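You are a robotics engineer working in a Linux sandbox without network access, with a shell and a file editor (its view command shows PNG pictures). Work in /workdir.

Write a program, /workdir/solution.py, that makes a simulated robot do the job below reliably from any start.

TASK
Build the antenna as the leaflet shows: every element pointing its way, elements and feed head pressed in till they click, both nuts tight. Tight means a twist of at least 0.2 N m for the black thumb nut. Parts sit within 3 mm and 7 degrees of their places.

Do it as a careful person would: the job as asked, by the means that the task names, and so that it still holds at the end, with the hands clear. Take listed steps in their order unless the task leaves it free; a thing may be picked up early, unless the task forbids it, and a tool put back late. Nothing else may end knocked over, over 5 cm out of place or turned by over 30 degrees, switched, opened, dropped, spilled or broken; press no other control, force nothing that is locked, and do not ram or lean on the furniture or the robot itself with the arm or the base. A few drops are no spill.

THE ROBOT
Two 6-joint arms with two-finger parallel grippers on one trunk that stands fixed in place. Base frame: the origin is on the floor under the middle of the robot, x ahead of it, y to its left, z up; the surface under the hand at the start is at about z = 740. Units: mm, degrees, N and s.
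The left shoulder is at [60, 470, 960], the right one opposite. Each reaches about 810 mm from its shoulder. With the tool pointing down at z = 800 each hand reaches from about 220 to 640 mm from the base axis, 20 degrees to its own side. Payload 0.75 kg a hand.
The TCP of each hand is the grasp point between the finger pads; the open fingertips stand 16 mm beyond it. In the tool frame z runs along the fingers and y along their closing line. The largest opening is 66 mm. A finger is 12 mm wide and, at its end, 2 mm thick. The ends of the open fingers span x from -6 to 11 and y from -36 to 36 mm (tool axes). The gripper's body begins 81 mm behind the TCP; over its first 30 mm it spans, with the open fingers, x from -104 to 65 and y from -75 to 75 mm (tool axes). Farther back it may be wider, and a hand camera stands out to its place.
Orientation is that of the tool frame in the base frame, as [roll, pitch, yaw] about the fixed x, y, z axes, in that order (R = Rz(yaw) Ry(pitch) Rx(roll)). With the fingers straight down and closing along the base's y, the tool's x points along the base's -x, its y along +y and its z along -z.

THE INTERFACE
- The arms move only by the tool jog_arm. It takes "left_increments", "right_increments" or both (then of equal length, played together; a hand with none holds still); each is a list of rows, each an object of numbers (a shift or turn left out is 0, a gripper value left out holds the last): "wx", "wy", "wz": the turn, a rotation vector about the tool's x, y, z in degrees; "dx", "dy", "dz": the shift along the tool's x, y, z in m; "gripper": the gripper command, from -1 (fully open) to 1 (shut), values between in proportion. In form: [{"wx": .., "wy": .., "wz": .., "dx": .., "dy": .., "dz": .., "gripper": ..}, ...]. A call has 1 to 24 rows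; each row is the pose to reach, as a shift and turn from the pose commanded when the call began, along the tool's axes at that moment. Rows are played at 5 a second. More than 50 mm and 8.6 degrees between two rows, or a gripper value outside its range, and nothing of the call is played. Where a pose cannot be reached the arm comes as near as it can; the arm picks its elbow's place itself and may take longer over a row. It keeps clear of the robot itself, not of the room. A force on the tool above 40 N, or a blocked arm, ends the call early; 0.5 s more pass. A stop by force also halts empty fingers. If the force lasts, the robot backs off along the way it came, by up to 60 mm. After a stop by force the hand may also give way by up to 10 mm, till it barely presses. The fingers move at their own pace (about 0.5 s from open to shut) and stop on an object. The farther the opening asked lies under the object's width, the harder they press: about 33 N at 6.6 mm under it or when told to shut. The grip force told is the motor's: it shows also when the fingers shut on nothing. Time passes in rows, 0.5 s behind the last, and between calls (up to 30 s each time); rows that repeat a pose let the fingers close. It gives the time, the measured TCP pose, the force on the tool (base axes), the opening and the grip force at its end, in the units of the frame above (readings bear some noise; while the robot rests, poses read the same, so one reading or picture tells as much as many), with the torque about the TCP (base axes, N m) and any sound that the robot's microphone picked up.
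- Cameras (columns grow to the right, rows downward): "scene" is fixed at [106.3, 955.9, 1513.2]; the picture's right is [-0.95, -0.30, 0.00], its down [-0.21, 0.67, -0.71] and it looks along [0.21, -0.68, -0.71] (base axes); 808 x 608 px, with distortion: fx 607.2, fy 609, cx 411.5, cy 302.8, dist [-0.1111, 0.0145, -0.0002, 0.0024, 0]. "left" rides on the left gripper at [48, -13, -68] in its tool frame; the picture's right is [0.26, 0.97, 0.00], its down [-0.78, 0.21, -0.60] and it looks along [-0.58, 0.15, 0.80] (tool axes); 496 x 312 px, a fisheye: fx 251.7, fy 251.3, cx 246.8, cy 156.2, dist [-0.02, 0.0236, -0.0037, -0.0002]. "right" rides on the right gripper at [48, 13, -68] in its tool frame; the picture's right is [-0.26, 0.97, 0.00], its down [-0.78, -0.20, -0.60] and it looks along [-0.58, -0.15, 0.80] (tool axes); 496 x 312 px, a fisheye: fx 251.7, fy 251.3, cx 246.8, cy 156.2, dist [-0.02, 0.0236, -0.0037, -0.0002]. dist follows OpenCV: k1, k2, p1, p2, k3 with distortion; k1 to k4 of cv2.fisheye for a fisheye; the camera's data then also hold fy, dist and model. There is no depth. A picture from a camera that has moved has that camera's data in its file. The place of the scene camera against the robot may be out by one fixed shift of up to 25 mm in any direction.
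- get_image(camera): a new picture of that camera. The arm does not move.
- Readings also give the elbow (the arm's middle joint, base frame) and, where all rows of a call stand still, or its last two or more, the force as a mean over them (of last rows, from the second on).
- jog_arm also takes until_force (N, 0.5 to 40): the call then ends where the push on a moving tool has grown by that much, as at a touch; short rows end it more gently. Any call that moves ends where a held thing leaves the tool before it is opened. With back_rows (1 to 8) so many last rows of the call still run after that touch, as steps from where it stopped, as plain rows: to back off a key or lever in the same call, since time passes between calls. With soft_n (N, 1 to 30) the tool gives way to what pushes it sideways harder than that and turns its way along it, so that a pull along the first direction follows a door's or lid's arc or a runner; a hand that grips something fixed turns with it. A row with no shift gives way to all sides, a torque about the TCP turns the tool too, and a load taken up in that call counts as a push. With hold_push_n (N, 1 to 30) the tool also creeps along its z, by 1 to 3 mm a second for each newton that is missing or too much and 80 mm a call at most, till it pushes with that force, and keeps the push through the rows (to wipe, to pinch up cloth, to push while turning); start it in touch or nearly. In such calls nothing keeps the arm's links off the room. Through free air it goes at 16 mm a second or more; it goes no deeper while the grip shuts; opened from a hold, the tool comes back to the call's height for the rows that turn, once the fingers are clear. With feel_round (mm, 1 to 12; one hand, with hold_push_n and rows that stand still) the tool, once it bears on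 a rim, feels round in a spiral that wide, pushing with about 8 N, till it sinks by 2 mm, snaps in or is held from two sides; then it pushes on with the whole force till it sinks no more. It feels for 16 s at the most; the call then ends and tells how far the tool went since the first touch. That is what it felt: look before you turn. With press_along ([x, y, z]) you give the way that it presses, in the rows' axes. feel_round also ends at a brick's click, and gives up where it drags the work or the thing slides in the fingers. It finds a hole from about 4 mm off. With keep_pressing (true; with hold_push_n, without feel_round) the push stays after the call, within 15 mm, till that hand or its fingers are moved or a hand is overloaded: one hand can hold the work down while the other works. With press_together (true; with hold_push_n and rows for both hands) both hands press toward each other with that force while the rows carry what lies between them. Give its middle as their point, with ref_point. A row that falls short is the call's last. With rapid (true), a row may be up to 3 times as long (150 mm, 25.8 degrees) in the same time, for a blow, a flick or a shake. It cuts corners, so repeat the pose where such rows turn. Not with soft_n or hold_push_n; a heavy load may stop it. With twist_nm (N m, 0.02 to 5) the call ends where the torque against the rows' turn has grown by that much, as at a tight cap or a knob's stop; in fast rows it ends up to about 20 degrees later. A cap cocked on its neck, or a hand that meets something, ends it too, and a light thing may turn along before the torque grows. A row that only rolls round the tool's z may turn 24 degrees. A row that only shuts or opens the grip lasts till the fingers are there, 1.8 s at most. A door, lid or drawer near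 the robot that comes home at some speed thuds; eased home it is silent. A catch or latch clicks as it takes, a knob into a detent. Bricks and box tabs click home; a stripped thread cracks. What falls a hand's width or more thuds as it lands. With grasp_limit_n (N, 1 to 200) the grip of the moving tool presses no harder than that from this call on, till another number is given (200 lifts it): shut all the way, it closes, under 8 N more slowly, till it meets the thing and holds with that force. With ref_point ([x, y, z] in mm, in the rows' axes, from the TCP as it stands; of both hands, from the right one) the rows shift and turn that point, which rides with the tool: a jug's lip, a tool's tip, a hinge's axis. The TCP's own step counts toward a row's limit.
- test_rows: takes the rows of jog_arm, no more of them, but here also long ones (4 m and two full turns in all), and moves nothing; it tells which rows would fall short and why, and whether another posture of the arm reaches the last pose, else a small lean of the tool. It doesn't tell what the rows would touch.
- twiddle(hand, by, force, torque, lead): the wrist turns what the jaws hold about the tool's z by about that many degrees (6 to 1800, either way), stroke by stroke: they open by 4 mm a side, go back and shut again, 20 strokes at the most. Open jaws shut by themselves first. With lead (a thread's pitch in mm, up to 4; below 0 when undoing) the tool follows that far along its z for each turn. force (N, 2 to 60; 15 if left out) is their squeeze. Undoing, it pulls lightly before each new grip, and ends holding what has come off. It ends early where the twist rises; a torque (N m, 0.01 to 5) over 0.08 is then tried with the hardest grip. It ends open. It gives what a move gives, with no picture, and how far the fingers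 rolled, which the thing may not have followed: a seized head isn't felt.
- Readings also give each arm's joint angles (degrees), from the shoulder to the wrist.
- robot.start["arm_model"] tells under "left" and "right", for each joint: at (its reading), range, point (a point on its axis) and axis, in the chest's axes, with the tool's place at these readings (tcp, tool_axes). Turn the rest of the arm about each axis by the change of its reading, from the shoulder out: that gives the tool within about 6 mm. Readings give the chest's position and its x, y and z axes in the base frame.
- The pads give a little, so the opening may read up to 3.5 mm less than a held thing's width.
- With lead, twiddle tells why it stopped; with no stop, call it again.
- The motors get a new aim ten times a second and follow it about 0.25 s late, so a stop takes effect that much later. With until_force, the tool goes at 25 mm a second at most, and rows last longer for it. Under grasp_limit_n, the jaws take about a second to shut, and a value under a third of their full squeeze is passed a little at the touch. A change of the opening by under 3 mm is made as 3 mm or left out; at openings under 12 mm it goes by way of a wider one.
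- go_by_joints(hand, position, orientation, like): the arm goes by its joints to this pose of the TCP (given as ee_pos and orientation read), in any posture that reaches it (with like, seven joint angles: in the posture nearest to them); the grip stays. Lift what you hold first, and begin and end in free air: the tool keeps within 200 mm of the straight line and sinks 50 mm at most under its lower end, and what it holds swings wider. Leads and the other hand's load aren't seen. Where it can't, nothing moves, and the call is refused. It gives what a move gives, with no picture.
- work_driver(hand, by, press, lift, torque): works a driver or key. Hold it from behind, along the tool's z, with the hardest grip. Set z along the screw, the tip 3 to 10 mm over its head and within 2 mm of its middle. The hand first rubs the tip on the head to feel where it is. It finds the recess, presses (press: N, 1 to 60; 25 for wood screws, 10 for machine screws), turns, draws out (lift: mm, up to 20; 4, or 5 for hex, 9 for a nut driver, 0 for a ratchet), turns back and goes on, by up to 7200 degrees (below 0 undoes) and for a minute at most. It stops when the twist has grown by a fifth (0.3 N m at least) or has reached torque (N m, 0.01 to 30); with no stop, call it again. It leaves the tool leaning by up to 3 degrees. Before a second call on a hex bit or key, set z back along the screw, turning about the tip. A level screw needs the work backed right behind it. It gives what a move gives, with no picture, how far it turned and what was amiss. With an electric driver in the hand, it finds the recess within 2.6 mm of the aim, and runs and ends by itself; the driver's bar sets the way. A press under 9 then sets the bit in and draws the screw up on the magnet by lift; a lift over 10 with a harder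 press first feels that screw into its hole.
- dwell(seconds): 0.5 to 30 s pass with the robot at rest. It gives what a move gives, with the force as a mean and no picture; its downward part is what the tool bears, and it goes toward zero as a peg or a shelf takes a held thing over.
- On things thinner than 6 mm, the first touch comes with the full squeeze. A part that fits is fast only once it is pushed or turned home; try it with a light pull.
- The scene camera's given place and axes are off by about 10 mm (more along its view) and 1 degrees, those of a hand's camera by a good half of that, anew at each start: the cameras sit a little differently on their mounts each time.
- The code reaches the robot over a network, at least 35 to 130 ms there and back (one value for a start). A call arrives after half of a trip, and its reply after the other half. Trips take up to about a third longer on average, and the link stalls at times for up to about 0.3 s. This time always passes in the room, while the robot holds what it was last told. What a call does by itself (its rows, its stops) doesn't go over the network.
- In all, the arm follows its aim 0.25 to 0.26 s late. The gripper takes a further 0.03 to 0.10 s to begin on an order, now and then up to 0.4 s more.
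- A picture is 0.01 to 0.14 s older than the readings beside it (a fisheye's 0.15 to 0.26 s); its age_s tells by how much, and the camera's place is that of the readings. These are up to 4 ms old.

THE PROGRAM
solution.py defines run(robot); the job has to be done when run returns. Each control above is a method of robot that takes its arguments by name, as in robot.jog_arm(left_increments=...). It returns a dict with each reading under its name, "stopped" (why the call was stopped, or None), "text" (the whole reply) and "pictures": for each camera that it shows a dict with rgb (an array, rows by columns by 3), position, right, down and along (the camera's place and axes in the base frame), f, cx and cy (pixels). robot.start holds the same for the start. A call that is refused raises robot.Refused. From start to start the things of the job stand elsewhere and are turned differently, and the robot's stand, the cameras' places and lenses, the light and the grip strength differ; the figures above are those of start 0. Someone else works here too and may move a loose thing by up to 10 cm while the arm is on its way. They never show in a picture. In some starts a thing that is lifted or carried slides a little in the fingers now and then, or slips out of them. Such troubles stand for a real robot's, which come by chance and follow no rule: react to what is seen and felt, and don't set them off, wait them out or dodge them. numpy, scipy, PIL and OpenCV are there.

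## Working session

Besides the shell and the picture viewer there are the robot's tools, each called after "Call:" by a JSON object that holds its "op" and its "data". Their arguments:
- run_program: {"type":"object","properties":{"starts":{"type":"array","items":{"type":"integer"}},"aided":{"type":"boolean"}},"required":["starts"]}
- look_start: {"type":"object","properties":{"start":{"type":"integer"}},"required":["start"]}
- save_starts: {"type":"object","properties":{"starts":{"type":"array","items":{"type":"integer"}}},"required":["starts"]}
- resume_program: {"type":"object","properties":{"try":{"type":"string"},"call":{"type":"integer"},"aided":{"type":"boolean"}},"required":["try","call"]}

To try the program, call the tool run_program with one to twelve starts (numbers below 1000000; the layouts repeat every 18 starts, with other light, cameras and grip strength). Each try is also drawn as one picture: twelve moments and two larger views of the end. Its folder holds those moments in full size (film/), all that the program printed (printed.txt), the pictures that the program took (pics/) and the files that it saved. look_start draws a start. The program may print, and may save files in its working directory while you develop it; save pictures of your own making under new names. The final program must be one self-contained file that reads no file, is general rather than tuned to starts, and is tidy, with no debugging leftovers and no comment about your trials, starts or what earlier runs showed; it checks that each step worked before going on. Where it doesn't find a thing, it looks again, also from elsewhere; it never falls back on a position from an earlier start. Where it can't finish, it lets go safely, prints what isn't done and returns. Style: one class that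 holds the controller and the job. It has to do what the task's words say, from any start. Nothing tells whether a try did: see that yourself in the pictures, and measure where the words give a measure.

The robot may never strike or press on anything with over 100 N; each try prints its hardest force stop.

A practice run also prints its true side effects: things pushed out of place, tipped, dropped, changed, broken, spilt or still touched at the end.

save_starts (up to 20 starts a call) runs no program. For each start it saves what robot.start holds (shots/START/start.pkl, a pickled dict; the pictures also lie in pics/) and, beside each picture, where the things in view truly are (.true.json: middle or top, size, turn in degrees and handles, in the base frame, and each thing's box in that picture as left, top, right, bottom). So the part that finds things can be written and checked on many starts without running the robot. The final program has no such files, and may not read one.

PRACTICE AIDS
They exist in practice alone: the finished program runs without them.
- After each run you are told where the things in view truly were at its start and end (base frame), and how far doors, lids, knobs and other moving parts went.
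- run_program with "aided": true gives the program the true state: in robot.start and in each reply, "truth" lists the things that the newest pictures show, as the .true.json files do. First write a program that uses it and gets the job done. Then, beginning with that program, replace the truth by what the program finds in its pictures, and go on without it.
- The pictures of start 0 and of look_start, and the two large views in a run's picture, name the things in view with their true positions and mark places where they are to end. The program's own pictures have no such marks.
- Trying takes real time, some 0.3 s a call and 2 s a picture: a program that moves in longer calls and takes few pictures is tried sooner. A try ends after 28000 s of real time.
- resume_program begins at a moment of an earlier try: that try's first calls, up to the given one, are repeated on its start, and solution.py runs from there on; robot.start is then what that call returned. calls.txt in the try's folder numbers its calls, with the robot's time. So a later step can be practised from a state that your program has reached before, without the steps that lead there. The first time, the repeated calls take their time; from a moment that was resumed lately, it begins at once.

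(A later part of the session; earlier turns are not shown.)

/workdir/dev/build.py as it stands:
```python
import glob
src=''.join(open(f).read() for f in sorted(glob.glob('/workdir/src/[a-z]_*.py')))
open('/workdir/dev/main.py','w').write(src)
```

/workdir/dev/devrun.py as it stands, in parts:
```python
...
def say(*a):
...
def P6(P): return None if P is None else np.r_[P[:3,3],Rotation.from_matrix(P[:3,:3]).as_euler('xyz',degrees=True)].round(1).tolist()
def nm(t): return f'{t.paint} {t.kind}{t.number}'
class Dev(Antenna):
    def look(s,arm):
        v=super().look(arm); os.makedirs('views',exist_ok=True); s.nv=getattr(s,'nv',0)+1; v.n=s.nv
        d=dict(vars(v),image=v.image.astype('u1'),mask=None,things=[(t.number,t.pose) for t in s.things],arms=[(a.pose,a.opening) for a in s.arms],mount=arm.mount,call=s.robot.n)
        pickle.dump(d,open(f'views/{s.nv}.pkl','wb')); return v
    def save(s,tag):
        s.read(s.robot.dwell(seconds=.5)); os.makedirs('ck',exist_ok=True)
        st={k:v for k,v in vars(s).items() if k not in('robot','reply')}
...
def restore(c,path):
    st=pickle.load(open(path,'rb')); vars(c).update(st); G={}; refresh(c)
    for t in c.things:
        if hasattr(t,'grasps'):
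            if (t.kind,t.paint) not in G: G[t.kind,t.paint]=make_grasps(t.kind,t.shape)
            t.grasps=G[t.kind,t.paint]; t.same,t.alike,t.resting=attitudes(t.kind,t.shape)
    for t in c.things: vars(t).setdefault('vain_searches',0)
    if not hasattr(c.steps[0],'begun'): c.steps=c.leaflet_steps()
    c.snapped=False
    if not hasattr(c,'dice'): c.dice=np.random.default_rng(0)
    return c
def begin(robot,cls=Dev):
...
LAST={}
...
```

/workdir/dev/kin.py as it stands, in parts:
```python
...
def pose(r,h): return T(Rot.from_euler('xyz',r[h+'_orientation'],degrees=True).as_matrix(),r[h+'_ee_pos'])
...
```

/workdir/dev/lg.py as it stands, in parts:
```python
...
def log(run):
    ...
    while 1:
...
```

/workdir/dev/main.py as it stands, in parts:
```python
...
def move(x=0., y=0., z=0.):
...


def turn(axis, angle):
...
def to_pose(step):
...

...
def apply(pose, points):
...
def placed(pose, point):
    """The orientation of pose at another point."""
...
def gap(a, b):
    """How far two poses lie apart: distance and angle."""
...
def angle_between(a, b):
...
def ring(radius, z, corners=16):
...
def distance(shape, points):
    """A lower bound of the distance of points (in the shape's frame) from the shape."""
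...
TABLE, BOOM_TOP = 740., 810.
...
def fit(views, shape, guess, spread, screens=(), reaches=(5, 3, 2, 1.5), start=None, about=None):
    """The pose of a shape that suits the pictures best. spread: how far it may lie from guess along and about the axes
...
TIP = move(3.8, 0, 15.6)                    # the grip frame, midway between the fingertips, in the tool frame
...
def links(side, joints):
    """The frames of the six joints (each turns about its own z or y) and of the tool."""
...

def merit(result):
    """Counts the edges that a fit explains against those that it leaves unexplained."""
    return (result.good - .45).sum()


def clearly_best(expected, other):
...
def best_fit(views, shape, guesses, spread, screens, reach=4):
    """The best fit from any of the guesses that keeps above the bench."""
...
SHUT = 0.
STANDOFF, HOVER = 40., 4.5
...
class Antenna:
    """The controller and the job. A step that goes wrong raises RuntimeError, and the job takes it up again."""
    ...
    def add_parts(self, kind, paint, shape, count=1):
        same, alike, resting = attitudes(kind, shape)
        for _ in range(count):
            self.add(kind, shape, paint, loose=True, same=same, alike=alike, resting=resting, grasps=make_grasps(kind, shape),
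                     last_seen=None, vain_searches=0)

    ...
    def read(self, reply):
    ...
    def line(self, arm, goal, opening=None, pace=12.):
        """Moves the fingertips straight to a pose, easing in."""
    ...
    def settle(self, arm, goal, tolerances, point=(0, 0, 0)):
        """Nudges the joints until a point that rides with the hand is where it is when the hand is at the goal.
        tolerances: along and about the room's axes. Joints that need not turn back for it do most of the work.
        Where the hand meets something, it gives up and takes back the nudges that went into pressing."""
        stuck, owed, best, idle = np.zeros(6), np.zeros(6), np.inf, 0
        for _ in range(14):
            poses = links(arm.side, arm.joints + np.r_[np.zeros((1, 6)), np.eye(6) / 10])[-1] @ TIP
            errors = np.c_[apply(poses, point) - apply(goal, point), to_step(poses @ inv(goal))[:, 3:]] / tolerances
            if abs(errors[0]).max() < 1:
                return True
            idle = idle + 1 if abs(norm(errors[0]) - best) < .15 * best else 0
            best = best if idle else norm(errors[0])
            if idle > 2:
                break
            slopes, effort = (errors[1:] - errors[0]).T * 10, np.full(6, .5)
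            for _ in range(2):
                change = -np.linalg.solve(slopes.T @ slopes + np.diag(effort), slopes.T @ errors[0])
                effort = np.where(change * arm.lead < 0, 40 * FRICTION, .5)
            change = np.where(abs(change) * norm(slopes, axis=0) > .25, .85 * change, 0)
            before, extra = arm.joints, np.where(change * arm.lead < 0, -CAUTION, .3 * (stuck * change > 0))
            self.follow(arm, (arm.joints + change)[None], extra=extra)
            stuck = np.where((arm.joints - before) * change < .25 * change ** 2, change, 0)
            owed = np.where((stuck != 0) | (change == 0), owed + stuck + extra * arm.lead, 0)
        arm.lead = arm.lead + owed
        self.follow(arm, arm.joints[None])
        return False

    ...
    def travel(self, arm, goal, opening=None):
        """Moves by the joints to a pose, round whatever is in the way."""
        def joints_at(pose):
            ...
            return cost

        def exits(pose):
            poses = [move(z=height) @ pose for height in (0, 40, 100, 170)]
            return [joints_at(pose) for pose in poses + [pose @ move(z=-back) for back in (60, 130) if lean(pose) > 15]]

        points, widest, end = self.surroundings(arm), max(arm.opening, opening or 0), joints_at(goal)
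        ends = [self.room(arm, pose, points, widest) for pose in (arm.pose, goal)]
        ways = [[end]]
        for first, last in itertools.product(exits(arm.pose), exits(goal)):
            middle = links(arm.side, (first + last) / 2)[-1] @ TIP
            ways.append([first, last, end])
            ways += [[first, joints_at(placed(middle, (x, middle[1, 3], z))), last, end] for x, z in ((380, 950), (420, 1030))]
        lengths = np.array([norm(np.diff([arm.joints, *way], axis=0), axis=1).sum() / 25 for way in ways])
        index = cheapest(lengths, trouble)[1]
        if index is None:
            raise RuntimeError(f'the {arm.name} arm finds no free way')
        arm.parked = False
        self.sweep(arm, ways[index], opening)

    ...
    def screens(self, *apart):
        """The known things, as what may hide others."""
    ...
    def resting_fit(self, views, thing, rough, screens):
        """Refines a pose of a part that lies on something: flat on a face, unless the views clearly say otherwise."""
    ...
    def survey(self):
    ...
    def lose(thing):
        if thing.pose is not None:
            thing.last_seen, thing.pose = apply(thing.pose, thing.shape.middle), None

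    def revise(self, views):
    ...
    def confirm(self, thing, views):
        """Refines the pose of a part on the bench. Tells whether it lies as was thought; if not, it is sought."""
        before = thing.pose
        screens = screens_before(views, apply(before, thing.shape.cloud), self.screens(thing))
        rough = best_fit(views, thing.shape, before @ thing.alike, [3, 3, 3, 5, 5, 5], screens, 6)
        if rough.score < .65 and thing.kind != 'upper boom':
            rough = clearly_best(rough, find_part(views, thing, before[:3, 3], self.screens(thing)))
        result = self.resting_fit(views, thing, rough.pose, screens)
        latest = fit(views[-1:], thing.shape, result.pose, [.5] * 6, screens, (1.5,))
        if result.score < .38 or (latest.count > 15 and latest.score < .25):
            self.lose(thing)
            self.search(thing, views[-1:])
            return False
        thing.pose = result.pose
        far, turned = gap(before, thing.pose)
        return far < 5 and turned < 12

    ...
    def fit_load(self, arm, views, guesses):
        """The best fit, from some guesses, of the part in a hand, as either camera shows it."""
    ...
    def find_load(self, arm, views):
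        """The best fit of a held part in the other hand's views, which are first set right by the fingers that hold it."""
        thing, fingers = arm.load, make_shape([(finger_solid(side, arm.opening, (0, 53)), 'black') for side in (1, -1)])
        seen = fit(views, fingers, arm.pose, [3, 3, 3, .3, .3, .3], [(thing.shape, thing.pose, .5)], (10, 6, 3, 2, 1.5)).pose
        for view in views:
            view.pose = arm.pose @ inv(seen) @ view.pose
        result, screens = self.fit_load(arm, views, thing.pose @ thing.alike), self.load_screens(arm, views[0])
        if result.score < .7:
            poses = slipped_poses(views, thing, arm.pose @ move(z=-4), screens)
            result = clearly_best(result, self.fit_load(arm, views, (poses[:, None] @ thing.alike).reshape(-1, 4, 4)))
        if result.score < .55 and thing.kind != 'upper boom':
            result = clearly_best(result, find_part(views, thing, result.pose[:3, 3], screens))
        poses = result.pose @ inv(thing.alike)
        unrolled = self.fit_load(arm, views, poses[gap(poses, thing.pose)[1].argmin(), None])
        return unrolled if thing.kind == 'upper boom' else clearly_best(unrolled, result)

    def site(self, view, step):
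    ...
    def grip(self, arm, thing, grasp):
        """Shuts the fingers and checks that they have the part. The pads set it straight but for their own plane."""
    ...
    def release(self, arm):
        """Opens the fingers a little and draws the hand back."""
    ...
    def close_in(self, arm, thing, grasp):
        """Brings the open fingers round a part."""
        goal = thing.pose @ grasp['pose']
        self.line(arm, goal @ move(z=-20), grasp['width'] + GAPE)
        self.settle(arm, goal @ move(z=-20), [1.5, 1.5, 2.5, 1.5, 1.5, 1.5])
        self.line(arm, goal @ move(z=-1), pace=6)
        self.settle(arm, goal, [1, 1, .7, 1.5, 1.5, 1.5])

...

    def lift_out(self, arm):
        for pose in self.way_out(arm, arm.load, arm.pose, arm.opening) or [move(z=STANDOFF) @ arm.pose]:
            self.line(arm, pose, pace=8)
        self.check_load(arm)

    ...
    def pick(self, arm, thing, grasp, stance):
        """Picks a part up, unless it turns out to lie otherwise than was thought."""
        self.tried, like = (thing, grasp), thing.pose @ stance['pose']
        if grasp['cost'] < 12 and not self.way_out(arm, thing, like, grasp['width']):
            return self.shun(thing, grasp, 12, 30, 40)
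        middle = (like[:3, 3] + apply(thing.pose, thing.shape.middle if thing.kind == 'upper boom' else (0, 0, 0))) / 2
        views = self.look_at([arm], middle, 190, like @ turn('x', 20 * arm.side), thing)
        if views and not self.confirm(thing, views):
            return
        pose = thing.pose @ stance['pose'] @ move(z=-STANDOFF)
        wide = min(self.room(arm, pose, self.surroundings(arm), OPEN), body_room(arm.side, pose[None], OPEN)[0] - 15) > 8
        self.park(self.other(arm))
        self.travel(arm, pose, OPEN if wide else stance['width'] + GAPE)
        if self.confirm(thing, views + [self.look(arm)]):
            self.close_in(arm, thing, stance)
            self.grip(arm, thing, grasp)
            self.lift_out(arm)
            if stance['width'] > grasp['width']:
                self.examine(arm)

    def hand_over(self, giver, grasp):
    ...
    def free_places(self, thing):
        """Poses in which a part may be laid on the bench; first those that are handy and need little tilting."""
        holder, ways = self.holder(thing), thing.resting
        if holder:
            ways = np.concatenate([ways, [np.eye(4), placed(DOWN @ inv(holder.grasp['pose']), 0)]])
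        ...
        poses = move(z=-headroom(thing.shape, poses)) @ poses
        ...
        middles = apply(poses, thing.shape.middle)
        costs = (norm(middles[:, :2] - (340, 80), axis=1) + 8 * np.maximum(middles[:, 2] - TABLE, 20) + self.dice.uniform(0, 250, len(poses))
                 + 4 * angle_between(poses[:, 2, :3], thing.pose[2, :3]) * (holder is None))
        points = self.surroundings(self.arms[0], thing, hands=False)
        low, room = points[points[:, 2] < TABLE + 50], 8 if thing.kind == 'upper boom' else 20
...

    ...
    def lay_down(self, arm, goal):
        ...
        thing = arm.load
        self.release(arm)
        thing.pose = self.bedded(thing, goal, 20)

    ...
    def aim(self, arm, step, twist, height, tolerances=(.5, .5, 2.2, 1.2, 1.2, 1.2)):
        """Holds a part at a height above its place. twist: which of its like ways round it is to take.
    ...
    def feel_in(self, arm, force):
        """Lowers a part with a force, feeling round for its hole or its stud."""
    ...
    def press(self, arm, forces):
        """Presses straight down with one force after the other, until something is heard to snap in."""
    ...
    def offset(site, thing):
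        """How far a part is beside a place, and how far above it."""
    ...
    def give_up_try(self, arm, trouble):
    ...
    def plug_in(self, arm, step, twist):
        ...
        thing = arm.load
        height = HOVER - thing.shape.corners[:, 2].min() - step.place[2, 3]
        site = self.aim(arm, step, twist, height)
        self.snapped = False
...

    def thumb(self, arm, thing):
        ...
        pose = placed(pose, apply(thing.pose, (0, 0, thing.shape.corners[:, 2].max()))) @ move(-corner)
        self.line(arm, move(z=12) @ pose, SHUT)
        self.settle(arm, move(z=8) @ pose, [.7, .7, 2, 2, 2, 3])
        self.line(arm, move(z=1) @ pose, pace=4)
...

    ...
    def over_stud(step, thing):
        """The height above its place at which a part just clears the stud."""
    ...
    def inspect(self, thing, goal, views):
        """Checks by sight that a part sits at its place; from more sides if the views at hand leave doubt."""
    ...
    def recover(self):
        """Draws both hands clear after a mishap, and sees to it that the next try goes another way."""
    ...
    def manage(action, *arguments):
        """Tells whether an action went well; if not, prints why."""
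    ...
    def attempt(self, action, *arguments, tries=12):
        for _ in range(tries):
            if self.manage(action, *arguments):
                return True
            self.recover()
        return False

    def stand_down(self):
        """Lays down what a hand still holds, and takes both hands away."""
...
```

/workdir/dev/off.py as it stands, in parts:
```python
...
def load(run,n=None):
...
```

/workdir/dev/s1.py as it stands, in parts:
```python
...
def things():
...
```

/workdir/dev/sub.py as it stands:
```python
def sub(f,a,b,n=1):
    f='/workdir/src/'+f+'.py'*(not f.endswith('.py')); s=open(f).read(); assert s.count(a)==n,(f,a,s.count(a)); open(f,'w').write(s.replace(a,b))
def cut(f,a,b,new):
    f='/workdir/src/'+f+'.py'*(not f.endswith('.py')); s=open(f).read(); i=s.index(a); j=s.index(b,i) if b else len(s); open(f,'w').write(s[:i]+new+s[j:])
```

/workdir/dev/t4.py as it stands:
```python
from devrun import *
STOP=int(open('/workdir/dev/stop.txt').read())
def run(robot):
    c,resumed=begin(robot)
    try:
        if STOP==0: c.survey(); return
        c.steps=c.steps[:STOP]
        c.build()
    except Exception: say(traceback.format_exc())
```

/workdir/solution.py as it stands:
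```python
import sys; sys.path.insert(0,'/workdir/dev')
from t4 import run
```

```bash
cd /workdir; cat src/d_see.py src/e_kin.py
```

```text
# ---------------------------------------------------------------- pictures: fitting shapes to their edges

def project(view, points):
    """Pixels of points given in the frame of a fisheye camera."""
    radius = np.hypot(points[..., 0], points[..., 1]) + 1e-9
    angle = np.minimum(np.arctan2(radius, points[..., 2]), 1.5)
    scale = angle * np.polyval([*view.dist[::-1], 1], angle ** 2) / radius
    return points[..., :2] * scale[..., None] * view.focal + view.centre


def rays(view, pixels):
    flat = (np.asarray(pixels, float) - view.centre) / view.focal
    radius = norm(flat, axis=-1, keepdims=True) + 1e-9
    angle = radius
    for _ in range(5):
        angle = radius / np.polyval([*view.dist[::-1], 1], angle ** 2)
    return np.concatenate([flat / radius * np.sin(angle), np.cos(angle)], -1)


def sample(image, pixels):
    grid = pixels.reshape(len(pixels), -1, 2).astype(np.float32)
    values = cv2.remap(image, grid, None, cv2.INTER_LINEAR, borderMode=cv2.BORDER_REPLICATE)
    return values.reshape(pixels.shape[:-1] + image.shape[2:])


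def in_sight(view, points, screens=()):
    """Which points (camera frame) lie in the picture, clear of the fingers and of screens: (shape, pose, margin)."""
    pixels = project(view, points)
    size = np.array(view.mask.shape[::-1])
    seen = ((pixels > 3) & (pixels < size - 4)).all(1)
    column, row = np.clip(pixels.round().astype(int), 0, size - 1).T
    seen &= view.mask[row, column] > norm(points, axis=1)
    for shape, pose, margin in screens:
        local = inv(pose) @ view.pose
        ends, eye = apply(local, points), local[:3, 3]
        course = unit(ends - eye)
        near = seen & (norm(np.cross(course, shape.middle - eye), axis=1) < shape.radius + margin)
        if near.any():
            seen[near] = entry(shape, eye, (ends - .4 * course)[near], margin) > 1
    return seen


def edge_points(view, shape, pose, screens=(), pitch=3.):
    """Points on the visible edges of a shape, with their pixels and the edges' normals in the picture."""
    local = inv(view.pose) @ pose
    eye, edges = inv(local)[:3, 3], shape.edges
    front = [np.einsum('ij,ij->i', edges[:, k:k + 3], eye - edges[:, :3]) > 0 for k in (6, 9)]
    crease = front[0] & front[1] & (edges[:, 18] > 0)
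    shown = (front[0] != front[1]) | crease | (edges[:, 19] < 0)
    edges, crease = edges[shown], crease[shown]
    length = norm(project(view, apply(local, edges[:, :3])) - project(view, apply(local, edges[:, 3:6])), axis=1)
    counts = np.where(length > .8, np.clip(length / pitch, 1, 40), 0).astype(int)
    index = np.repeat(np.arange(len(edges)), counts)
    share = (np.arange(len(index)) - np.repeat(np.cumsum(counts) - counts, counts) + .5) / counts[index]
    points = edges[index, :3] + share[:, None] * (edges[index, 3:6] - edges[index, :3])
    seen = in_sight(view, apply(local, points), [(shape, pose, 0.), *screens])
    points, edges, crease = points[seen], edges[index[seen]], crease[index[seen]]
    ahead = apply(local, points)
    pixels = project(view, ahead)
    slopes = np.stack([project(view, ahead + .01 * axis) - pixels for axis in np.eye(3)], -1) / .01
    along, away = (np.einsum('nij,nj->ni', slopes, way @ local[:3, :3].T)
                   for way in (edges[:, 3:6] - edges[:, :3], edges[:, 12:15]))
    normals = unit(along[:, ::-1] * [1, -1])
    normals *= np.where((normals * away).sum(1, keepdims=True) < 0, -1, 1)
    return Record(points=points, ahead=ahead, pixels=pixels, normals=normals, crease=crease,
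                  paint=edges[:, 15:18] * ~crease[:, None], slope=np.einsum('ni,nij->nj', normals, slopes))


def response(paint, change):
    """How well a change of colour per pixel, going outward across an edge, suits the edge's paint."""
    return np.where(paint.any(-1), -(paint * change).sum(-1), .8 * norm(change, axis=-1))


def match_edges(view, found, reach):
    """Adds to edge points the offset (pixels) and the strength of the best edge within reach."""
    steps = np.arange(-reach - 1.5, reach + 1.6, .5)
    line = found.pixels[:, None] + steps[:, None] * found.normals[:, None]
    side = found.normals[:, None, ::-1] * [1, -1]
    profile = sum(sample(view.image, line + k * side) for k in (-1, 0, 1)) / 3 * view.gain
    answer = response(found.paint[:, None], (profile[:, 4:] - profile[:, :-4]) / 2)
    steps, inner = steps[3:-3], answer[:, 1:-1]
    peaks = (inner >= answer[:, :-2]) & (inner > answer[:, 2:])
    best = (peaks * np.sqrt(np.maximum(inner, 0)) * np.exp(-(steps / (reach + .5)) ** 2)).argmax(1)
    rows = np.arange(len(best))
    before, peak, after = (answer[rows, best + k] for k in range(3))
    found.offset = steps[best] + np.clip(.25 * (after - before) / (2 * peak - before - after + 1e-9), -.25, .25)
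    found.strength = np.clip(peak / .04 - .4, 0, 1) * peaks[rows, best]
    return found


def screens_before(views, points, screens):
    """Those screens that come near the lines of sight to the points."""
    points = points[::len(points) // 40 + 1]
    return [(shape, pose, margin) for shape, pose, margin in screens if any(
        entry(shape, apply(inv(pose), view.pose[:3, 3]), apply(inv(pose), points), 12.).min() < 1 for view in views)]


def fit(views, shape, guess, spread, screens=(), reaches=(5, 3, 2, 1.5), start=None, about=None):
    """The pose of a shape that suits the pictures best. spread: how far it may lie from guess along and about the axes
    of a frame (its own unless told). Gives the pose, what the pictures tell of it and the share of edge points that agree.
    Blur makes painted and bare things look fatter or thinner than they are; that is fitted along with the pose."""
    pose, local = guess if start is None else start, np.eye(4) if about is None else inv(about) @ guess
    measure = np.eye(8)
    measure[:6, :6] = np.kron(np.eye(2), local[:3, :3])
    measure[:3, 3:6] = np.radians(np.cross(local[:3, 3], local[:3, :3].T).T)
    stiffness = measure.T / np.square([*spread, .4, .4]) @ measure
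    for reach in reaches:
        matches = [(view, edge_points(view, shape, pose, screens)) for view in views]
        matches = [(view, match_edges(view, found, reach)) for view, found in matches if len(found.points)]
        if not matches:
            return Record(pose=pose, score=0., count=0, good=np.zeros(0), knowledge=np.zeros((6, 6)))
        slope = np.vstack([found.slope @ view.pose[:3, :3].T @ pose[:3, :3] for view, found in matches])
        points, offset, strength, crease, paint = (np.concatenate([getattr(found, name) for _, found in matches])
                                                   for name in ('points', 'offset', 'strength', 'crease', 'paint'))
        jacobian = np.c_[slope, np.radians(np.cross(points, slope)), paint.any(1), ~paint.any(1) & ~crease]
        astray, step = np.r_[to_step(inv(guess) @ pose), 0, 0], np.zeros(8)
        for width in reach * np.array([1, .6, .4, .3, .3]):
            weight = strength * np.where(crease, .5, 1) / (1 + ((offset - jacobian @ step) / width) ** 2) ** 2 / reach
            step = np.linalg.solve(jacobian.T * weight @ jacobian + stiffness, jacobian.T @ (weight * offset) - stiffness @ astray)
        pose = pose @ to_pose(step[:6])
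        good = strength * np.exp(-(offset - jacobian @ step) ** 2)
    return Record(pose=pose, good=good[~crease], count=(~crease).sum(), score=good[~crease].sum() / max((~crease).sum(), 1),
                  knowledge=(jacobian.T * good ** 2 @ jacobian)[:6, :6] / 4)


def slide(view, shape, pose, reach, screens=(), step=2):
    """Shifts the drawing of a shape over the picture. Gives the best score and the turn of the camera that it means."""
    found = edge_points(view, shape, pose, screens, 5.)
    if len(found.points) < 8:
        return 0., np.eye(4)
    keep = np.linspace(0, len(found.points) - 1, min(len(found.points), 160)).astype(int)
    ahead, normals, paint = found.ahead[keep], found.normals[keep], found.paint[keep]
    middle = unit(unit(ahead).mean(0))
    across = unit(np.cross(middle, [0, 1, .01]))
    grid = np.arange(-reach, reach + .1, step) / view.focal[0]
    turns = Rotation.from_rotvec([a * across + b * np.cross(middle, across) for a in grid for b in grid]).as_matrix()
    pixels = project(view, ahead @ turns.transpose(0, 2, 1))
    soft = cv2.GaussianBlur(view.image, (0, 0), step / 2)
    change = (sample(soft, pixels + normals) - sample(soft, pixels - normals)) * view.gain / 2
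    scores = (np.tanh(response(paint, change) / .06) * np.where(paint.any(1), 1, .5)).mean(1)
    best = np.eye(4)
    best[:3, :3] = turns[scores.argmax()]
    return scores.max(), best


# ---------------------------------------------------------------- the arms

DOWN = np.diag([-1., 1., -1., 1.])
TIP = move(3.8, 0, 15.6)                    # the grip frame, midway between the fingertips, in the tool frame
UPPER_ARM, FOREARM, HAND, BEND = 305.853, 300., 199.744, 11.227
LOWEST = np.array([-170, -95, 23, -165, 14, -170])
HIGHEST = np.array([170, 66, 170, 165, 121, 170])
SAG = np.array([0, .75, .3, 0, 0, 0])        # how far each joint rests from its aim, friction aside
FRICTION = np.array([.13, .9, .22, .08, .2, .12])   # how far each joint lags behind its aim
CAUTION = np.array([.8, .25, .8, .8, .8, .8])       # the share of that lag that is left out when a nudge turns back
STIFFNESS = np.array([4.7, 4.7, 4.7, 1.9, 1.9, 1.9])    # N m per degree
OPEN = 66.
# An arm's errors: joint offsets, give of the wrist joints under the hand's weight, the camera's seat.
USUAL_ERRORS = np.r_[0, -.2, -.15, 0, 0, 0, 0, -.3, 1.2, np.zeros(6)]
ERROR_SPREAD = np.r_[.9, .6, .6, 2, 1.6, 2.7, .3, .4, .3, [.3] * 3, [.2] * 3]


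def links(side, joints):
    """The frames of the six joints (each turns about its own z or y) and of the tool."""
    joints = np.moveaxis(joints, -1, 0)
    frames = [move(60, 470 * side, 960) @ turn('z', joints[0])]
    frames.append(frames[-1] @ turn('y', joints[1] + BEND))
    frames.append(frames[-1] @ move(z=UPPER_ARM) @ turn('y', joints[2] - BEND))
    frames.append(frames[-1] @ move(z=FOREARM) @ turn('z', joints[3]))
    frames.append(frames[-1] @ turn('y', joints[4]))
    frames.append(frames[-1] @ turn('z', joints[5]))
    return frames + [frames[-1] @ move(z=HAND)]


def solve_joints(side, tool):
    """The joint angles for a pose of the tool, elbow up; out of reach, those of the stretched arm."""
    x, y, z = np.moveaxis(tool[..., :3, 3] - HAND * tool[..., :3, 2] - (60, 470 * side, 960), -1, 0)
    cosine = (x * x + y * y + z * z - UPPER_ARM ** 2 - FOREARM ** 2) / (2 * UPPER_ARM * FOREARM)
    elbow = np.arccos(np.clip(cosine, -1, 1))
    shoulder = np.arctan2(np.hypot(x, y), z) - np.arctan2(FOREARM * np.sin(elbow), UPPER_ARM + FOREARM * np.cos(elbow))
    waist, shoulder, elbow = np.degrees([np.arctan2(y, x), shoulder, elbow])
    rest = np.moveaxis(turn('y', -shoulder - elbow) @ turn('z', -waist) @ tool, (-2, -1), (0, 1))
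    wrist = np.arctan2([rest[1, 2], np.hypot(rest[0, 2], rest[1, 2]), rest[2, 1]], [rest[0, 2], rest[2, 2], -rest[2, 0]])
    return np.stack([waist, shoulder - BEND, elbow + BEND, *np.degrees(wrist)], -1)


def leeway(joints):
    """How far the joints are from the nearest of their limits."""
    return np.minimum(joints - LOWEST, HIGHEST - joints).min(-1)


def joint_path(side, stations, pace):
    """Joint angles that lead through the stations, in steps that move the fingertips by about pace."""
    path = [np.array(stations[:1])]
    for a, b in zip(stations, stations[1:]):
        poses = links(side, np.linspace(a, b, 9))[-1] @ TIP
        far, turned = gap(poses[:-1], poses[1:])
        path.append(np.linspace(a, b, int(8 * np.maximum(far, 5 * turned).max() / pace) + 2)[1:])
    return np.vstack(path)


def give(side, joints):
    """How far the joints give way to a newton that lifts the fingertips."""
    heights = (links(side, joints + np.r_[np.zeros((1, 6)), np.eye(6)])[-1] @ TIP)[:, 2, 3]
    return np.degrees(heights[1:] - heights[0]) / 1000 / STIFFNESS


def joint_errors(side, joints, errors):
    """What has to be added to the readings of the joints to get their true angles."""
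    frames = links(side, joints)
    lever = apply(frames[5], [-44, -3, 100]) - frames[3][..., :3, 3]
    torques = [.0069 * (lever[..., 0] * link[..., 1, axis] - lever[..., 1] * link[..., 0, axis])
               for link, axis in zip(frames[3:], (2, 1, 2))]
    return errors[:6] + np.stack([0 * torques[0]] * 3 + torques, -1) * np.r_[0, 0, 0, errors[6:9]]


def grip_pose(side, readings, errors):
    return links(side, readings + joint_errors(side, readings, errors))[-1] @ TIP


def calibrate(arms, boom):
    """Finds the arms' errors and the lower boom's place from all sightings of that boom."""
    def misfit(values):
        pose = move(*values[:2], BOOM_TOP) @ turn('z', values[2])
        rows = [values[2:3]]
        for arm, errors in zip(arms, values[3:].reshape(2, -1)):
            rows.append((errors - USUAL_ERRORS) / ERROR_SPREAD)
            if arm.sightings:
                readings, seen, root = map(np.array, zip(*arm.sightings))
                cameras = grip_pose(arm.side, readings, errors) @ to_pose(errors[9:]) @ arm.mount
                off = np.einsum('nij,nj->ni', root, to_step(inv(cameras @ seen) @ pose))
                size = (off ** 2).sum(1, keepdims=True) / 30 + 1e-9
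                rows.append((off * np.sqrt(np.log1p(size) / size)).ravel())
        return np.concatenate(rows)
    values = np.r_[to_step(boom)[[0, 1, 5]], arms[0].errors, arms[1].errors]
    values = least_squares(misfit, values, x_scale='jac', max_nfev=15).x
    arms[0].errors, arms[1].errors = values[3:].reshape(2, -1)
    return move(*values[:2], BOOM_TOP) @ turn('z', values[2])
```

```bash
cd /workdir/dev; cp -r ../src ../cache/src_040; cat > ed.py <<'EOF'
from sub import *
# travel: sideways exits
sub('h_ctl','''        ways = [[end]]
        for first, last in itertools.product(exits(arm.pose), exits(goal)):
            middle = links(arm.side, (first + last) / 2)[-1] @ TIP
            ways.append([first, last, end])
            ways += [[first, joints_at(placed(middle, (x, middle[1, 3], z))), last, end] for x, z in ((380, 950), (420, 1030))]
''','''        starts = [[first] for first in exits(arm.pose)]
        if arm.load:
            starts += [joints_at(move(x, y, (0, 100)) @ arm.pose) for x, y, _ in ring(80, 0, 8)]
        ways = [[end]]
        for first, last in itertools.product(starts, exits(goal)):
            middle = links(arm.side, (first[-1] + last) / 2)[-1] @ TIP
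            ways.append([*first, last, end])
            ways += [[*first, joints_at(placed(middle, (x, middle[1, 3], z))), last, end] for x, z in ((380, 950), (420, 1030))]
''')
sub('h_ctl','''opening)


    def surroundings''','''opening)

    def surroundings''')
sub('h_ctl','''            if idle > 2:
''','''            if idle > 2 or norm(self.reply[arm.name + '_contact_force']) > 20:
''')
sub('h_ctl','last_seen=None, vain_searches=0)','last_seen=None, vain_searches=0, plainness=0.)')
# escalate
sub('l_job','''        for _ in range(tries):
            if self.manage(action, *arguments):
                return True
            self.recover()
        return False
''','''        """Tries an action several times. After a try that came to no move at all, the hands are emptied."""
        for _ in range(tries):
            before = self.reply
            if self.manage(action, *arguments):
                return True
            self.recover()
            if self.reply is before:
                self.manage(self.empty_hands)
        return False
''')
# plug in
cut('k_skill','''        height = HOVER - thing.shape.corners[:, 2].min() - step.place[2, 3]
''','''        self.release(arm)
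        thing.pose = site @ twist''','''        peg = -thing.shape.corners[:, 2].min() - step.place[2, 3]
        site = self.aim(arm, step, twist, peg + HOVER)
        self.snapped = False
        self.feel_in(arm, 12)
        beside, above = self.offset(site, thing)
        entered = above < peg - 1.5 and beside < (5.5 if above < peg - 5.5 else 3.5)
        if entered:
            self.press(arm, (16, 26))
        if not self.snapped and not (entered and -6 < min(above, self.offset(site, thing)[1]) < peg - 6):
            self.give_up_try(arm, 'did not go into its hole')
''')
sub('k_skill','''        self.line(arm, move(z=12) @ pose, SHUT)
        self.settle(arm, move(z=8) @ pose''','''        self.line(arm, move(z=14) @ pose, SHUT)
        self.settle(arm, move(z=10) @ pose''')
# unplug
sub('k_skill','''    def lift_out(self, arm):
''','''    def unplug(self, arm):
        """Draws a part's peg out of its hole, upright and slowly, lest it jam. A rack that comes along is set down again."""
        thing, start = arm.load, arm.pose
        peg, tilt = apply(thing.pose, (0, 0, -16)), np.degrees(np.cross(thing.pose[:3, 2], (0, 0, 1)))
        upright = move(*peg) @ to_pose(np.r_[0, 0, 0, tilt / max(1, norm(tilt) / 3)]) @ move(*-peg) @ start
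        self.line(arm, upright)
        self.line(arm, move(z=16) @ upright, pace=3)
        for rack in self.things:
            if rack.kind in ('rack', 'holder') and distance(rack.shape, apply(inv(rack.pose), [peg]))[0] < 0:
                views = [self.look(arm)]
                stayed, raised = (fit(views, rack.shape, move(z=up) @ rack.pose, [3, 3, 1.5, tilts, tilts, 2], self.screens(rack),
                                      (10, 6, 3, 2, 1.5), about=move(*peg)) for up, tilts in ((0, .5), (14, 5)))
                if raised.score > max(.5, stayed.score + .2):
                    self.line(arm, start, pace=3)
                    self.release(arm)
                    raise RuntimeError(f'the {thing.paint} {thing.kind} has jammed in its {rack.kind}')

    def lift_out(self, arm):
''')
sub('k_skill','''            self.grip(arm, thing, grasp)
            self.lift_out(arm)
''','''            self.grip(arm, thing, grasp)
            if thing.kind in ('element', 'feed head') and thing.pose[2, 2] > .97:
                self.unplug(arm)
            self.lift_out(arm)
''')
# attitude
sub('k_skill','''        goal = thing.pose @ grasp['pose']
        self.line(arm, goal @ move(z=-20), grasp''','''        goal, thing.plainness = thing.pose @ grasp['pose'], 0.
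        self.line(arm, goal @ move(z=-20), grasp''')
sub('i_look','''            thing.last_seen, thing.pose = apply(thing.pose, thing.shape.middle), None
''','''            thing.last_seen, thing.pose, thing.plainness = apply(thing.pose, thing.shape.middle), None, 0.
''')
sub('i_look','''        result = self.resting_fit(views, thing, rough.pose, screens)
        latest''','''        if rough.score < thing.plainness - .1:      # an earlier view has shown better which side is up
            rough = best_fit(views, thing.shape, unrolled(thing, rough.pose), [3, 3, 3, 5, 5, 5], screens, 6)
        result = self.resting_fit(views, thing, rough.pose, screens)
        latest''')
sub('i_look','''        thing.pose = result.pose
        far, turned = gap(before''','''        thing.pose, thing.plainness = result.pose, max(thing.plainness, result.score)
        far, turned = gap(before''')
sub('i_look','''        poses = result.pose @ inv(thing.alike)
        unrolled = self.fit_load(arm, views, poses[gap(poses, thing.pose)[1].argmin(), None])
        return unrolled if thing.kind == 'upper boom' else clearly_best(unrolled, result)
''','''        likely = self.fit_load(arm, views, unrolled(thing, result.pose))
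        return likely if thing.kind == 'upper boom' else clearly_best(likely, result)
''')
sub('f_find','''def merit(result):''','''def unrolled(thing, pose):
    """Of the poses that look much like a given one, that which is nearest to how a part was thought to be; in a stack."""
    poses = pose @ inv(thing.alike)
    return poses[gap(poses, thing.pose)[1].argmin(), None]


def merit(result):''')
sub('k_skill','''        costs = (norm(middles[:, :2] - (340, 80), axis=1) + 8 * np.maximum(middles[:, 2] - TABLE, 20) + self.dice.uniform(0, 250, len(poses))
                 + 4 * angle_between(poses[:, 2, :3], thing.pose[2, :3]) * (holder is None))
''','''        costs = norm(middles[:, :2] - (340, 80), axis=1) + 8 * np.maximum(middles[:, 2] - TABLE, 20)
        costs += 4 * angle_between(poses[:, 2, :3], thing.pose[2, :3]) * (holder is None) + self.dice.uniform(0, 250, len(poses))
''')
EOF
python3 ed.py && python3 build.py
cat >> devrun.py <<'EOF'
def _unplug(s,a):
    LAST['fits']=[]; P=a.load.pose; t=np.degrees(np.cross(P[:3,2],(0,0,1)))[:2].round(1)
    try: Antenna.unplug(s,a)
    finally: say(f'  v{s.nv} unplug tilt',t,*['%.2f/%d'%(f.score,f.count) for f in LAST['fits']])
Dev.unplug=_unplug
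EOF
sed -i "s/for t in c.things: vars(t).setdefault('vain_searches',0)/for t in c.things: vars(t).setdefault('vain_searches',0); vars(t).setdefault('plainness',0.)/" devrun.py
grep -n "finds no free way" -B12 ../runs/040_start99/notes.txt | head -30 | cut -c1-200; cat lg.py | head -20
```

```text
189-  #653 grip left 19.5 moved [-0.2, -0.2, -0.0, 0.0, -0.0, 0.0]
190- #654 route many upper boom16 0.0 l w20 p[0.0, -174.4, -16.6] z[-0.0, 0.0, -1.0] y[1.0, 0.0, 0.0] 
191-   #655 jog_arm heard: thud | stopped in row 6 (left hand): the held thing left the tool
192-!! the left arm was stopped: stopped in row 6 (left hand): the held thing left the tool; the commanded pose is now the measured one
193-!! the many upper boom slipped out of the left hand
194-  search many upper boom16 ...
195-  search many upper boom16 [319.3, 457.4, 759.9, -0.3, -0.0, -3.9]
196- #661 route many upper boom16 0.2 l w20 p[0.0, -174.0, -16.0] z[0.0, 0.0, -1.0] y[-1.0, 0.0, 0.0] 
197-  v103 confirm True [-0.1, 0.4, -0.1, 0.1, 0.0, 0.1] head -0.3 flat 0.94/257 free 0.94 last 0.94/257
198-  v104 confirm True [0.5, -0.0, 0.1, 0.0, -0.0, -0.1] head -0.1 flat 0.92/578 free 0.91 last 0.93/321
199-  #670 grip left 19.5 moved [-0.3, -0.1, 0.3, 0.2, 0.0, 0.1]
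200- #671 route many upper boom16 0.0 l w20 p[-0.0, -174.3, -16.4] z[0.0, 0.0, -1.0] y[-1.0, 0.0, 0.0] 
201:!! the left arm finds no free way
202- #671 route many upper boom16 0.0 l w20 p[-0.0, -174.3, -16.4] z[0.0, 0.0, -1.0] y[-1.0, 0.0, 0.0] 
203:!! the left arm finds no free way
204- #671 route many upper boom16 0.0 l w20 p[-0.0, -174.3, -16.4] z[0.0, 0.0, -1.0] y[-1.0, 0.0, 0.0] 
205:!! the left arm finds no free way
206- #671 route many upper boom16 0.0 l w20 p[-0.0, -174.3, -16.4] z[0.0, 0.0, -1.0] y[-1.0, 0.0, 0.0] 
207:!! the left arm finds no free way
208- #671 route many upper boom16 0.0 l w20 p[-0.0, -174.3, -16.4] z[0.0, 0.0, -1.0] y[-1.0, 0.0, 0.0] 
209:!! the left arm finds no free way
210- #671 route many upper boom16 0.0 l w20 p[-0.0, -174.3, -16.4] z[0.0, 0.0, -1.0] y[-1.0, 0.0, 0.0] 
211:!! the left arm finds no free way
212- #671 route many upper boom16 0.0 l w20 p[-0.0, -174.3, -16.4] z[0.0, 0.0, -1.0] y[-1.0, 0.0, 0.0] 
213:!! the left arm finds no free way
214- #671 route many upper boom16 0.0 l w20 p[-0.0, -174.3, -16.4] z[0.0, 0.0, -1.0] y[-1.0, 0.0, 0.0] 
215:!! the left arm finds no free way
216- #671 route many upper boom16 0.0 l w20 p[-0.0, -174.3, -16.4] z[0.0, 0.0, -1.0] y[-1.0, 0.0, 0.0] 
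217:!! the left arm finds no free way
218- #671 route many upper boom16 0.0 l w20 p[-0.0, -174.3, -16.4] z[0.0, 0.0, -1.0] y[-1.0, 0.0, 0.0] 
from off import *
def log(run):
    L=[]; f=open(f'/workdir/runs/{run}/log.pkl','rb')
    while 1:
        try: L.append(pickle.load(f))
        except EOFError: return L
def tool(r,a):
    T=move(*r[a+'_ee_pos']); T[:3,:3]=Rotation.from_euler('xyz',r[a+'_orientation'],degrees=True).as_matrix(); return T
def show(run,a,b):
    for n,name,who,k,r in log(run):
        if a<=n<=b and name=='jog_arm':
            arm='left' if 'left_increments' in k else 'right'; cnt,row=k[arm+'_increments']; T=tool(r,arm)
            print(n,who,arm[0],cnt,np.round([row[x]*s for x,s in zip(('dx','dy','dz','wx','wy','wz'),(1e3,)*3+(1,)*3)],1).tolist(),{x[:6]:y for x,y in k.items() if 'incr' not in x and x!='press_along'},'tip',(T@TIP)[:3,3].round(1).tolist(),'J',solve_joints(1 if arm=='left' else -1,T).round(1).tolist(),'F',np.round(r[arm+'_contact_force']).astype(int).tolist(),r[arm+'_gripper_width'],'STOP'*bool(r['stopped']))
if __name__=='__main__': show(sys.argv[1],int(sys.argv[2]),int(sys.argv[3]))
```

```bash
cd /workdir/dev; export OMP_NUM_THREADS=1 OPENBLAS_NUM_THREADS=1; cat > x.py <<'EOF'
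from lg import *
c=load('040_start99',642)
L=[e for e in log('040_start99') if e[0]==671][0]
r=dict(L[4],text='')
a=c.arms[0]; t=c.things[16]
t.pose=move(318.4,459.4,800.5)@turn('z',-4)
a.load=None; c.read(r); g=t.grasps[0].copy(); g['pose']=inv(t.pose)@a.pose; a.load=t; a.grasp=g; c.read(r)
print(P6(t.pose),gs(g))
step=c.steps[8]
goal=move(z=c.over_stud(step,t)+14)@step.base.pose@step.place@g['pose']
def sweep(arm,st,opening=None): print('way',[P6(links(arm.side,j)[-1]@TIP) for j in st])
c.sweep=sweep
t0=time.time(); c.travel(a,goal); print(time.time()-t0)
EOF
python3 x.py
```

```text
[318.4, 459.4, 800.5, 0.0, 0.0, -4.0] w20 p[0.0, -174.3, -16.4] z[-0.0, 0.0, -1.0] y[-1.0, -0.0, 0.0]
way [[275.7, 211.6, 784.1, 180.0, 0.1, -94.0], [275.7, 211.6, 884.1, 180.0, 0.1, -94.0], [455.7, 291.3, 889.1, 180.0, 0.1, -90.0], [455.7, 291.3, 889.1, 180.0, 0.1, -90.0]]
1.3142485618591309
```

```bash
cd /workdir/dev; cat > t8.py <<'EOF'
from devrun import *
import inspect, textwrap
def run(robot):
    c,resumed=begin(robot)
    src=textwrap.dedent(inspect.getsource(Antenna.unplug))
    good=Antenna.unplug
    ns={}; exec(src.replace('tilt / max(1, norm(tilt) / 3)','-tilt / norm(tilt) * 4'),vars(main),ns); bad=ns['unplug']
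    try:
        c.survey()
        T=[t for t in c.things if t.kind in('element','feed head') and t.pose is not None and t.pose[2,2]>.97]
        say([(nm(t),P6(t.pose)) for t in T])
        T.sort(key=lambda t: t.paint!='red')
        for k,t in enumerate(T[:4]):
            Antenna.unplug=bad if k in (0,2) else good
            say('-----',nm(t),'bad' if k in (0,2) else 'good')
            if not c.manage(c.relocate,t):
                c.recover(); Antenna.unplug=good; c.attempt(c.relocate,t,tries=2)
        c.stand_down()
    except Exception: say(traceback.format_exc())
EOF
cd ..; printf "import sys; sys.path.insert(0,'/workdir/dev')\nfrom t8 import run\n" > solution.py
```

```text
(no output)
```

Call:
{"op": "run_program", "data": {"starts": [78,108]}}

```text
start 78: the program ran to its end; ended at 260 s after 126 calls; force stops 0; side effects: antenna rack b was pushed out of place; picture: runs/041_start78/film.png
truly, at the start (base frame, mm): upper boom middle [239.0, 223.0, 758.0], turned -86.0 degrees; red antenna element middle [363.0, 594.0, 747.0], turned 86.0 degrees; red antenna element middle [622.0, -69.0, 760.0], turned -90.0 degrees; orange antenna element middle [397.0, 205.0, 747.0], turned 92.0 degrees; orange antenna element middle [581.0, 185.0, 747.0], turned -59.0 degrees; yellow antenna element middle [562.0, 372.0, 747.0], turned 40.0 degrees; yellow antenna element middle [341.0, -144.0, 751.0], turned -78.0 degrees; green antenna element middle [335.0, 233.0, 747.0], turned -111.0 degrees; green antenna element middle [407.0, 81.0, 752.0], turned 133.0 degrees; blue antenna element middle [593.0, 492.0, 747.0], turned -95.0 degrees; blue antenna element middle [482.0, 101.0, 752.0], turned 0.0 degrees; purple antenna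 element middle [276.0, 620.0, 748.0], turned 97.0 degrees; purple antenna element middle [590.0, 30.0, 748.0], turned -113.0 degrees; brass spacer middle [324.0, 381.0, 750.0], turned 89.0 degrees; white spacer middle [306.0, 446.0, 750.0], turned 37.0 degrees; black thumb nut middle [423.0, -97.0, 748.0], turned -23.0 degrees
truly, at the end (base frame, mm): upper boom middle [239.0, 223.0, 758.0], turned -86.0 degrees; red antenna element middle [363.0, 594.0, 747.0], turned 86.0 degrees; red antenna element middle [447.0, -208.0, 753.0], turned -77.0 degrees; orange antenna element middle [397.0, 205.0, 747.0], turned 92.0 degrees; orange antenna element middle [581.0, 185.0, 747.0], turned -59.0 degrees; yellow antenna element middle [562.0, 372.0, 747.0], turned 40.0 degrees; yellow antenna element middle [341.0, -144.0, 751.0], turned -78.0 degrees; green antenna element middle [335.0, 233.0, 747.0], turned -111.0 degrees; green antenna element middle [407.0, 81.0, 752.0], turned 133.0 degrees; blue antenna element middle [593.0, 492.0, 747.0], turned -95.0 degrees; blue antenna element middle [482.0, 101.0, 752.0], turned 0.0 degrees; purple antenna element middle [276.0, 620.0, 748.0], turned 97.0 degrees; purple antenna element middle [598.0, 60.0, 753.0], turned -9.0 degrees; brass spacer middle [324.0, 381.0, 750.0], turned 89.0 degrees; white spacer middle [306.0, 446.0, 750.0], turned 37.0 degrees; black thumb nut middle [423.0, -96.0, 748.0], turned -18.0 degrees

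start 108: the program ran to its end; ended at 267 s after 129 calls; force stops 0; side effects: none; picture: runs/041_start108/film.png
truly, at the start (base frame, mm): upper boom middle [268.0, 174.0, 758.0], turned -90.0 degrees; red antenna element middle [568.0, 428.0, 747.0], turned 74.0 degrees; red antenna element middle [595.0, -278.0, 747.0], turned -4.0 degrees; orange antenna element middle [579.0, 236.0, 747.0], turned 180.0 degrees; orange antenna element middle [404.0, -77.0, 761.0], turned 89.0 degrees; yellow antenna element middle [206.0, 367.0, 747.0], turned -98.0 degrees; yellow antenna element middle [494.0, 118.0, 752.0], turned -75.0 degrees; green antenna element middle [369.0, 593.0, 747.0], turned -87.0 degrees; green antenna element middle [431.0, -7.0, 747.0], turned -158.0 degrees; blue antenna element middle [543.0, 315.0, 747.0], turned 141.0 degrees; blue antenna element middle [315.0, -173.0, 747.0], turned -91.0 degrees; purple antenna element middle [248.0, 598.0, 748.0], turned -170.0 degrees; purple antenna element middle [589.0, 21.0, 748.0], turned -87.0 degrees; brass spacer middle [258.0, 646.0, 750.0], turned -179.0 degrees; white spacer middle [352.0, 327.0, 750.0], turned 5.0 degrees; black thumb nut middle [260.0, -161.0, 756.0], turned 130.0 degrees
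truly, at the end (base frame, mm): upper boom middle [268.0, 174.0, 758.0], turned -90.0 degrees; red antenna element middle [568.0, 428.0, 747.0], turned 74.0 degrees; red antenna element middle [595.0, -278.0, 747.0], turned -4.0 degrees; orange antenna element middle [579.0, 236.0, 747.0], turned 180.0 degrees; orange antenna element middle [319.0, 464.0, 747.0], turned -90.0 degrees; yellow antenna element middle [206.0, 367.0, 747.0], turned -98.0 degrees; yellow antenna element middle [494.0, 118.0, 752.0], turned -75.0 degrees; green antenna element middle [369.0, 593.0, 747.0], turned -87.0 degrees; green antenna element middle [431.0, -7.0, 747.0], turned -158.0 degrees; blue antenna element middle [543.0, 315.0, 747.0], turned 141.0 degrees; blue antenna element middle [315.0, -173.0, 747.0], turned -91.0 degrees; purple antenna element middle [248.0, 598.0, 748.0], turned -170.0 degrees; purple antenna element middle [589.0, 21.0, 748.0], turned -87.0 degrees; brass spacer middle [258.0, 646.0, 750.0], turned -179.0 degrees; black thumb nut middle [260.0, -161.0, 756.0], turned 130.0 degrees; black thumb nut middle [398.0, -213.0, 748.0], turned 118.0 degrees
```

```bash
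cd /workdir/runs; for k in 78 108; do echo "--- $k"; cut -c1-200 041_start$k/notes.txt; done
```

```text
--- 78
[448.5, 366.3, 810.0, 0.0, 0.0, 0.2] [16, 8] ['rack', 'rack', 'holder', 'tray', 'tray', 'rest'] missing []
== ck 104 survey t=207 real=168 cpu=40 view=31
[('red element3', [552.1, -66.3, 771.0, 0.0, 3.8, -0.2])]
----- red element3 bad
  relocate red element3 [552.1, -66.3, 771.0, 0.0, 3.8, -0.2]
  v32 confirm True [-0.3, -0.2, 1.0, -0.0, 0.4, 0.6] head 11.8 flat 0.71/120 free 0.70 last 0.70/120
  v33 confirm True [0.0, 0.3, -0.1, 0.0, -0.2, -0.2] head 11.7 flat 0.71/251 free 0.71 last 0.72/131
  #113 grip right 6.5 moved [-0.2, 0.1, 0.4, 0.0, 0.0, 0.1]
  v34 unplug tilt [ 0. -4.] 0.69/75 0.17/65
   settle False 1 [ 8.2  5.2 22. ] [1.0, -2.6, 0.5]
     trace [ 13.  33. 117.  98.  36. 141.] [7.7, 5.1, 22.3] [8.2, 5.2, 22.0]
     tracej [0.0, -0.1, 0.12, 0.01, -0.0, -0.16] [0.0, 0.0, 0.0, 0.0, 0.0, 0.0]
   #123 jog_arm right hand out of reach, approached as far as the arm can: row 1 (row 1: the arm can't take that pose from this posture; short by 0.0 mm and 3.0 degrees)
  relocated True [510.7, -283.4, 749.2, -90.0, 1.6, 135.2]
--- 108
[450.7, 364.6, 810.0, 0.0, 0.0, 0.2] [16, 8] ['rack', 'rack', 'holder', 'tray', 'tray', 'rest'] missing []
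== ck 103 survey t=195 real=164 cpu=42 view=31
[('orange element4', [462.9, -77.4, 770.5, -0.0, 3.2, 179.0])]
----- orange element4 bad
  relocate orange element4 [462.9, -77.4, 770.5, -0.0, 3.2, 179.0]
  v32 confirm True [-1.1, -0.3, -1.1, -0.0, 0.6, 0.3] head 9.3 flat 0.85/130 free 0.84 last 0.85/134
  v33 confirm True [-0.0, 0.1, -0.3, 0.0, -0.2, -0.1] head 9.0 flat 0.83/201 free 0.84 last 0.92/68
  #116 grip left 6.7 moved [-0.1, 0.1, 0.6, -0.0, -0.1, -0.0]
  v34 unplug tilt [0.  3.6] 0.00/0 0.00/0
  relocated True [325.1, 522.2, 749.3, -90.0, 2.0, -89.8]
```

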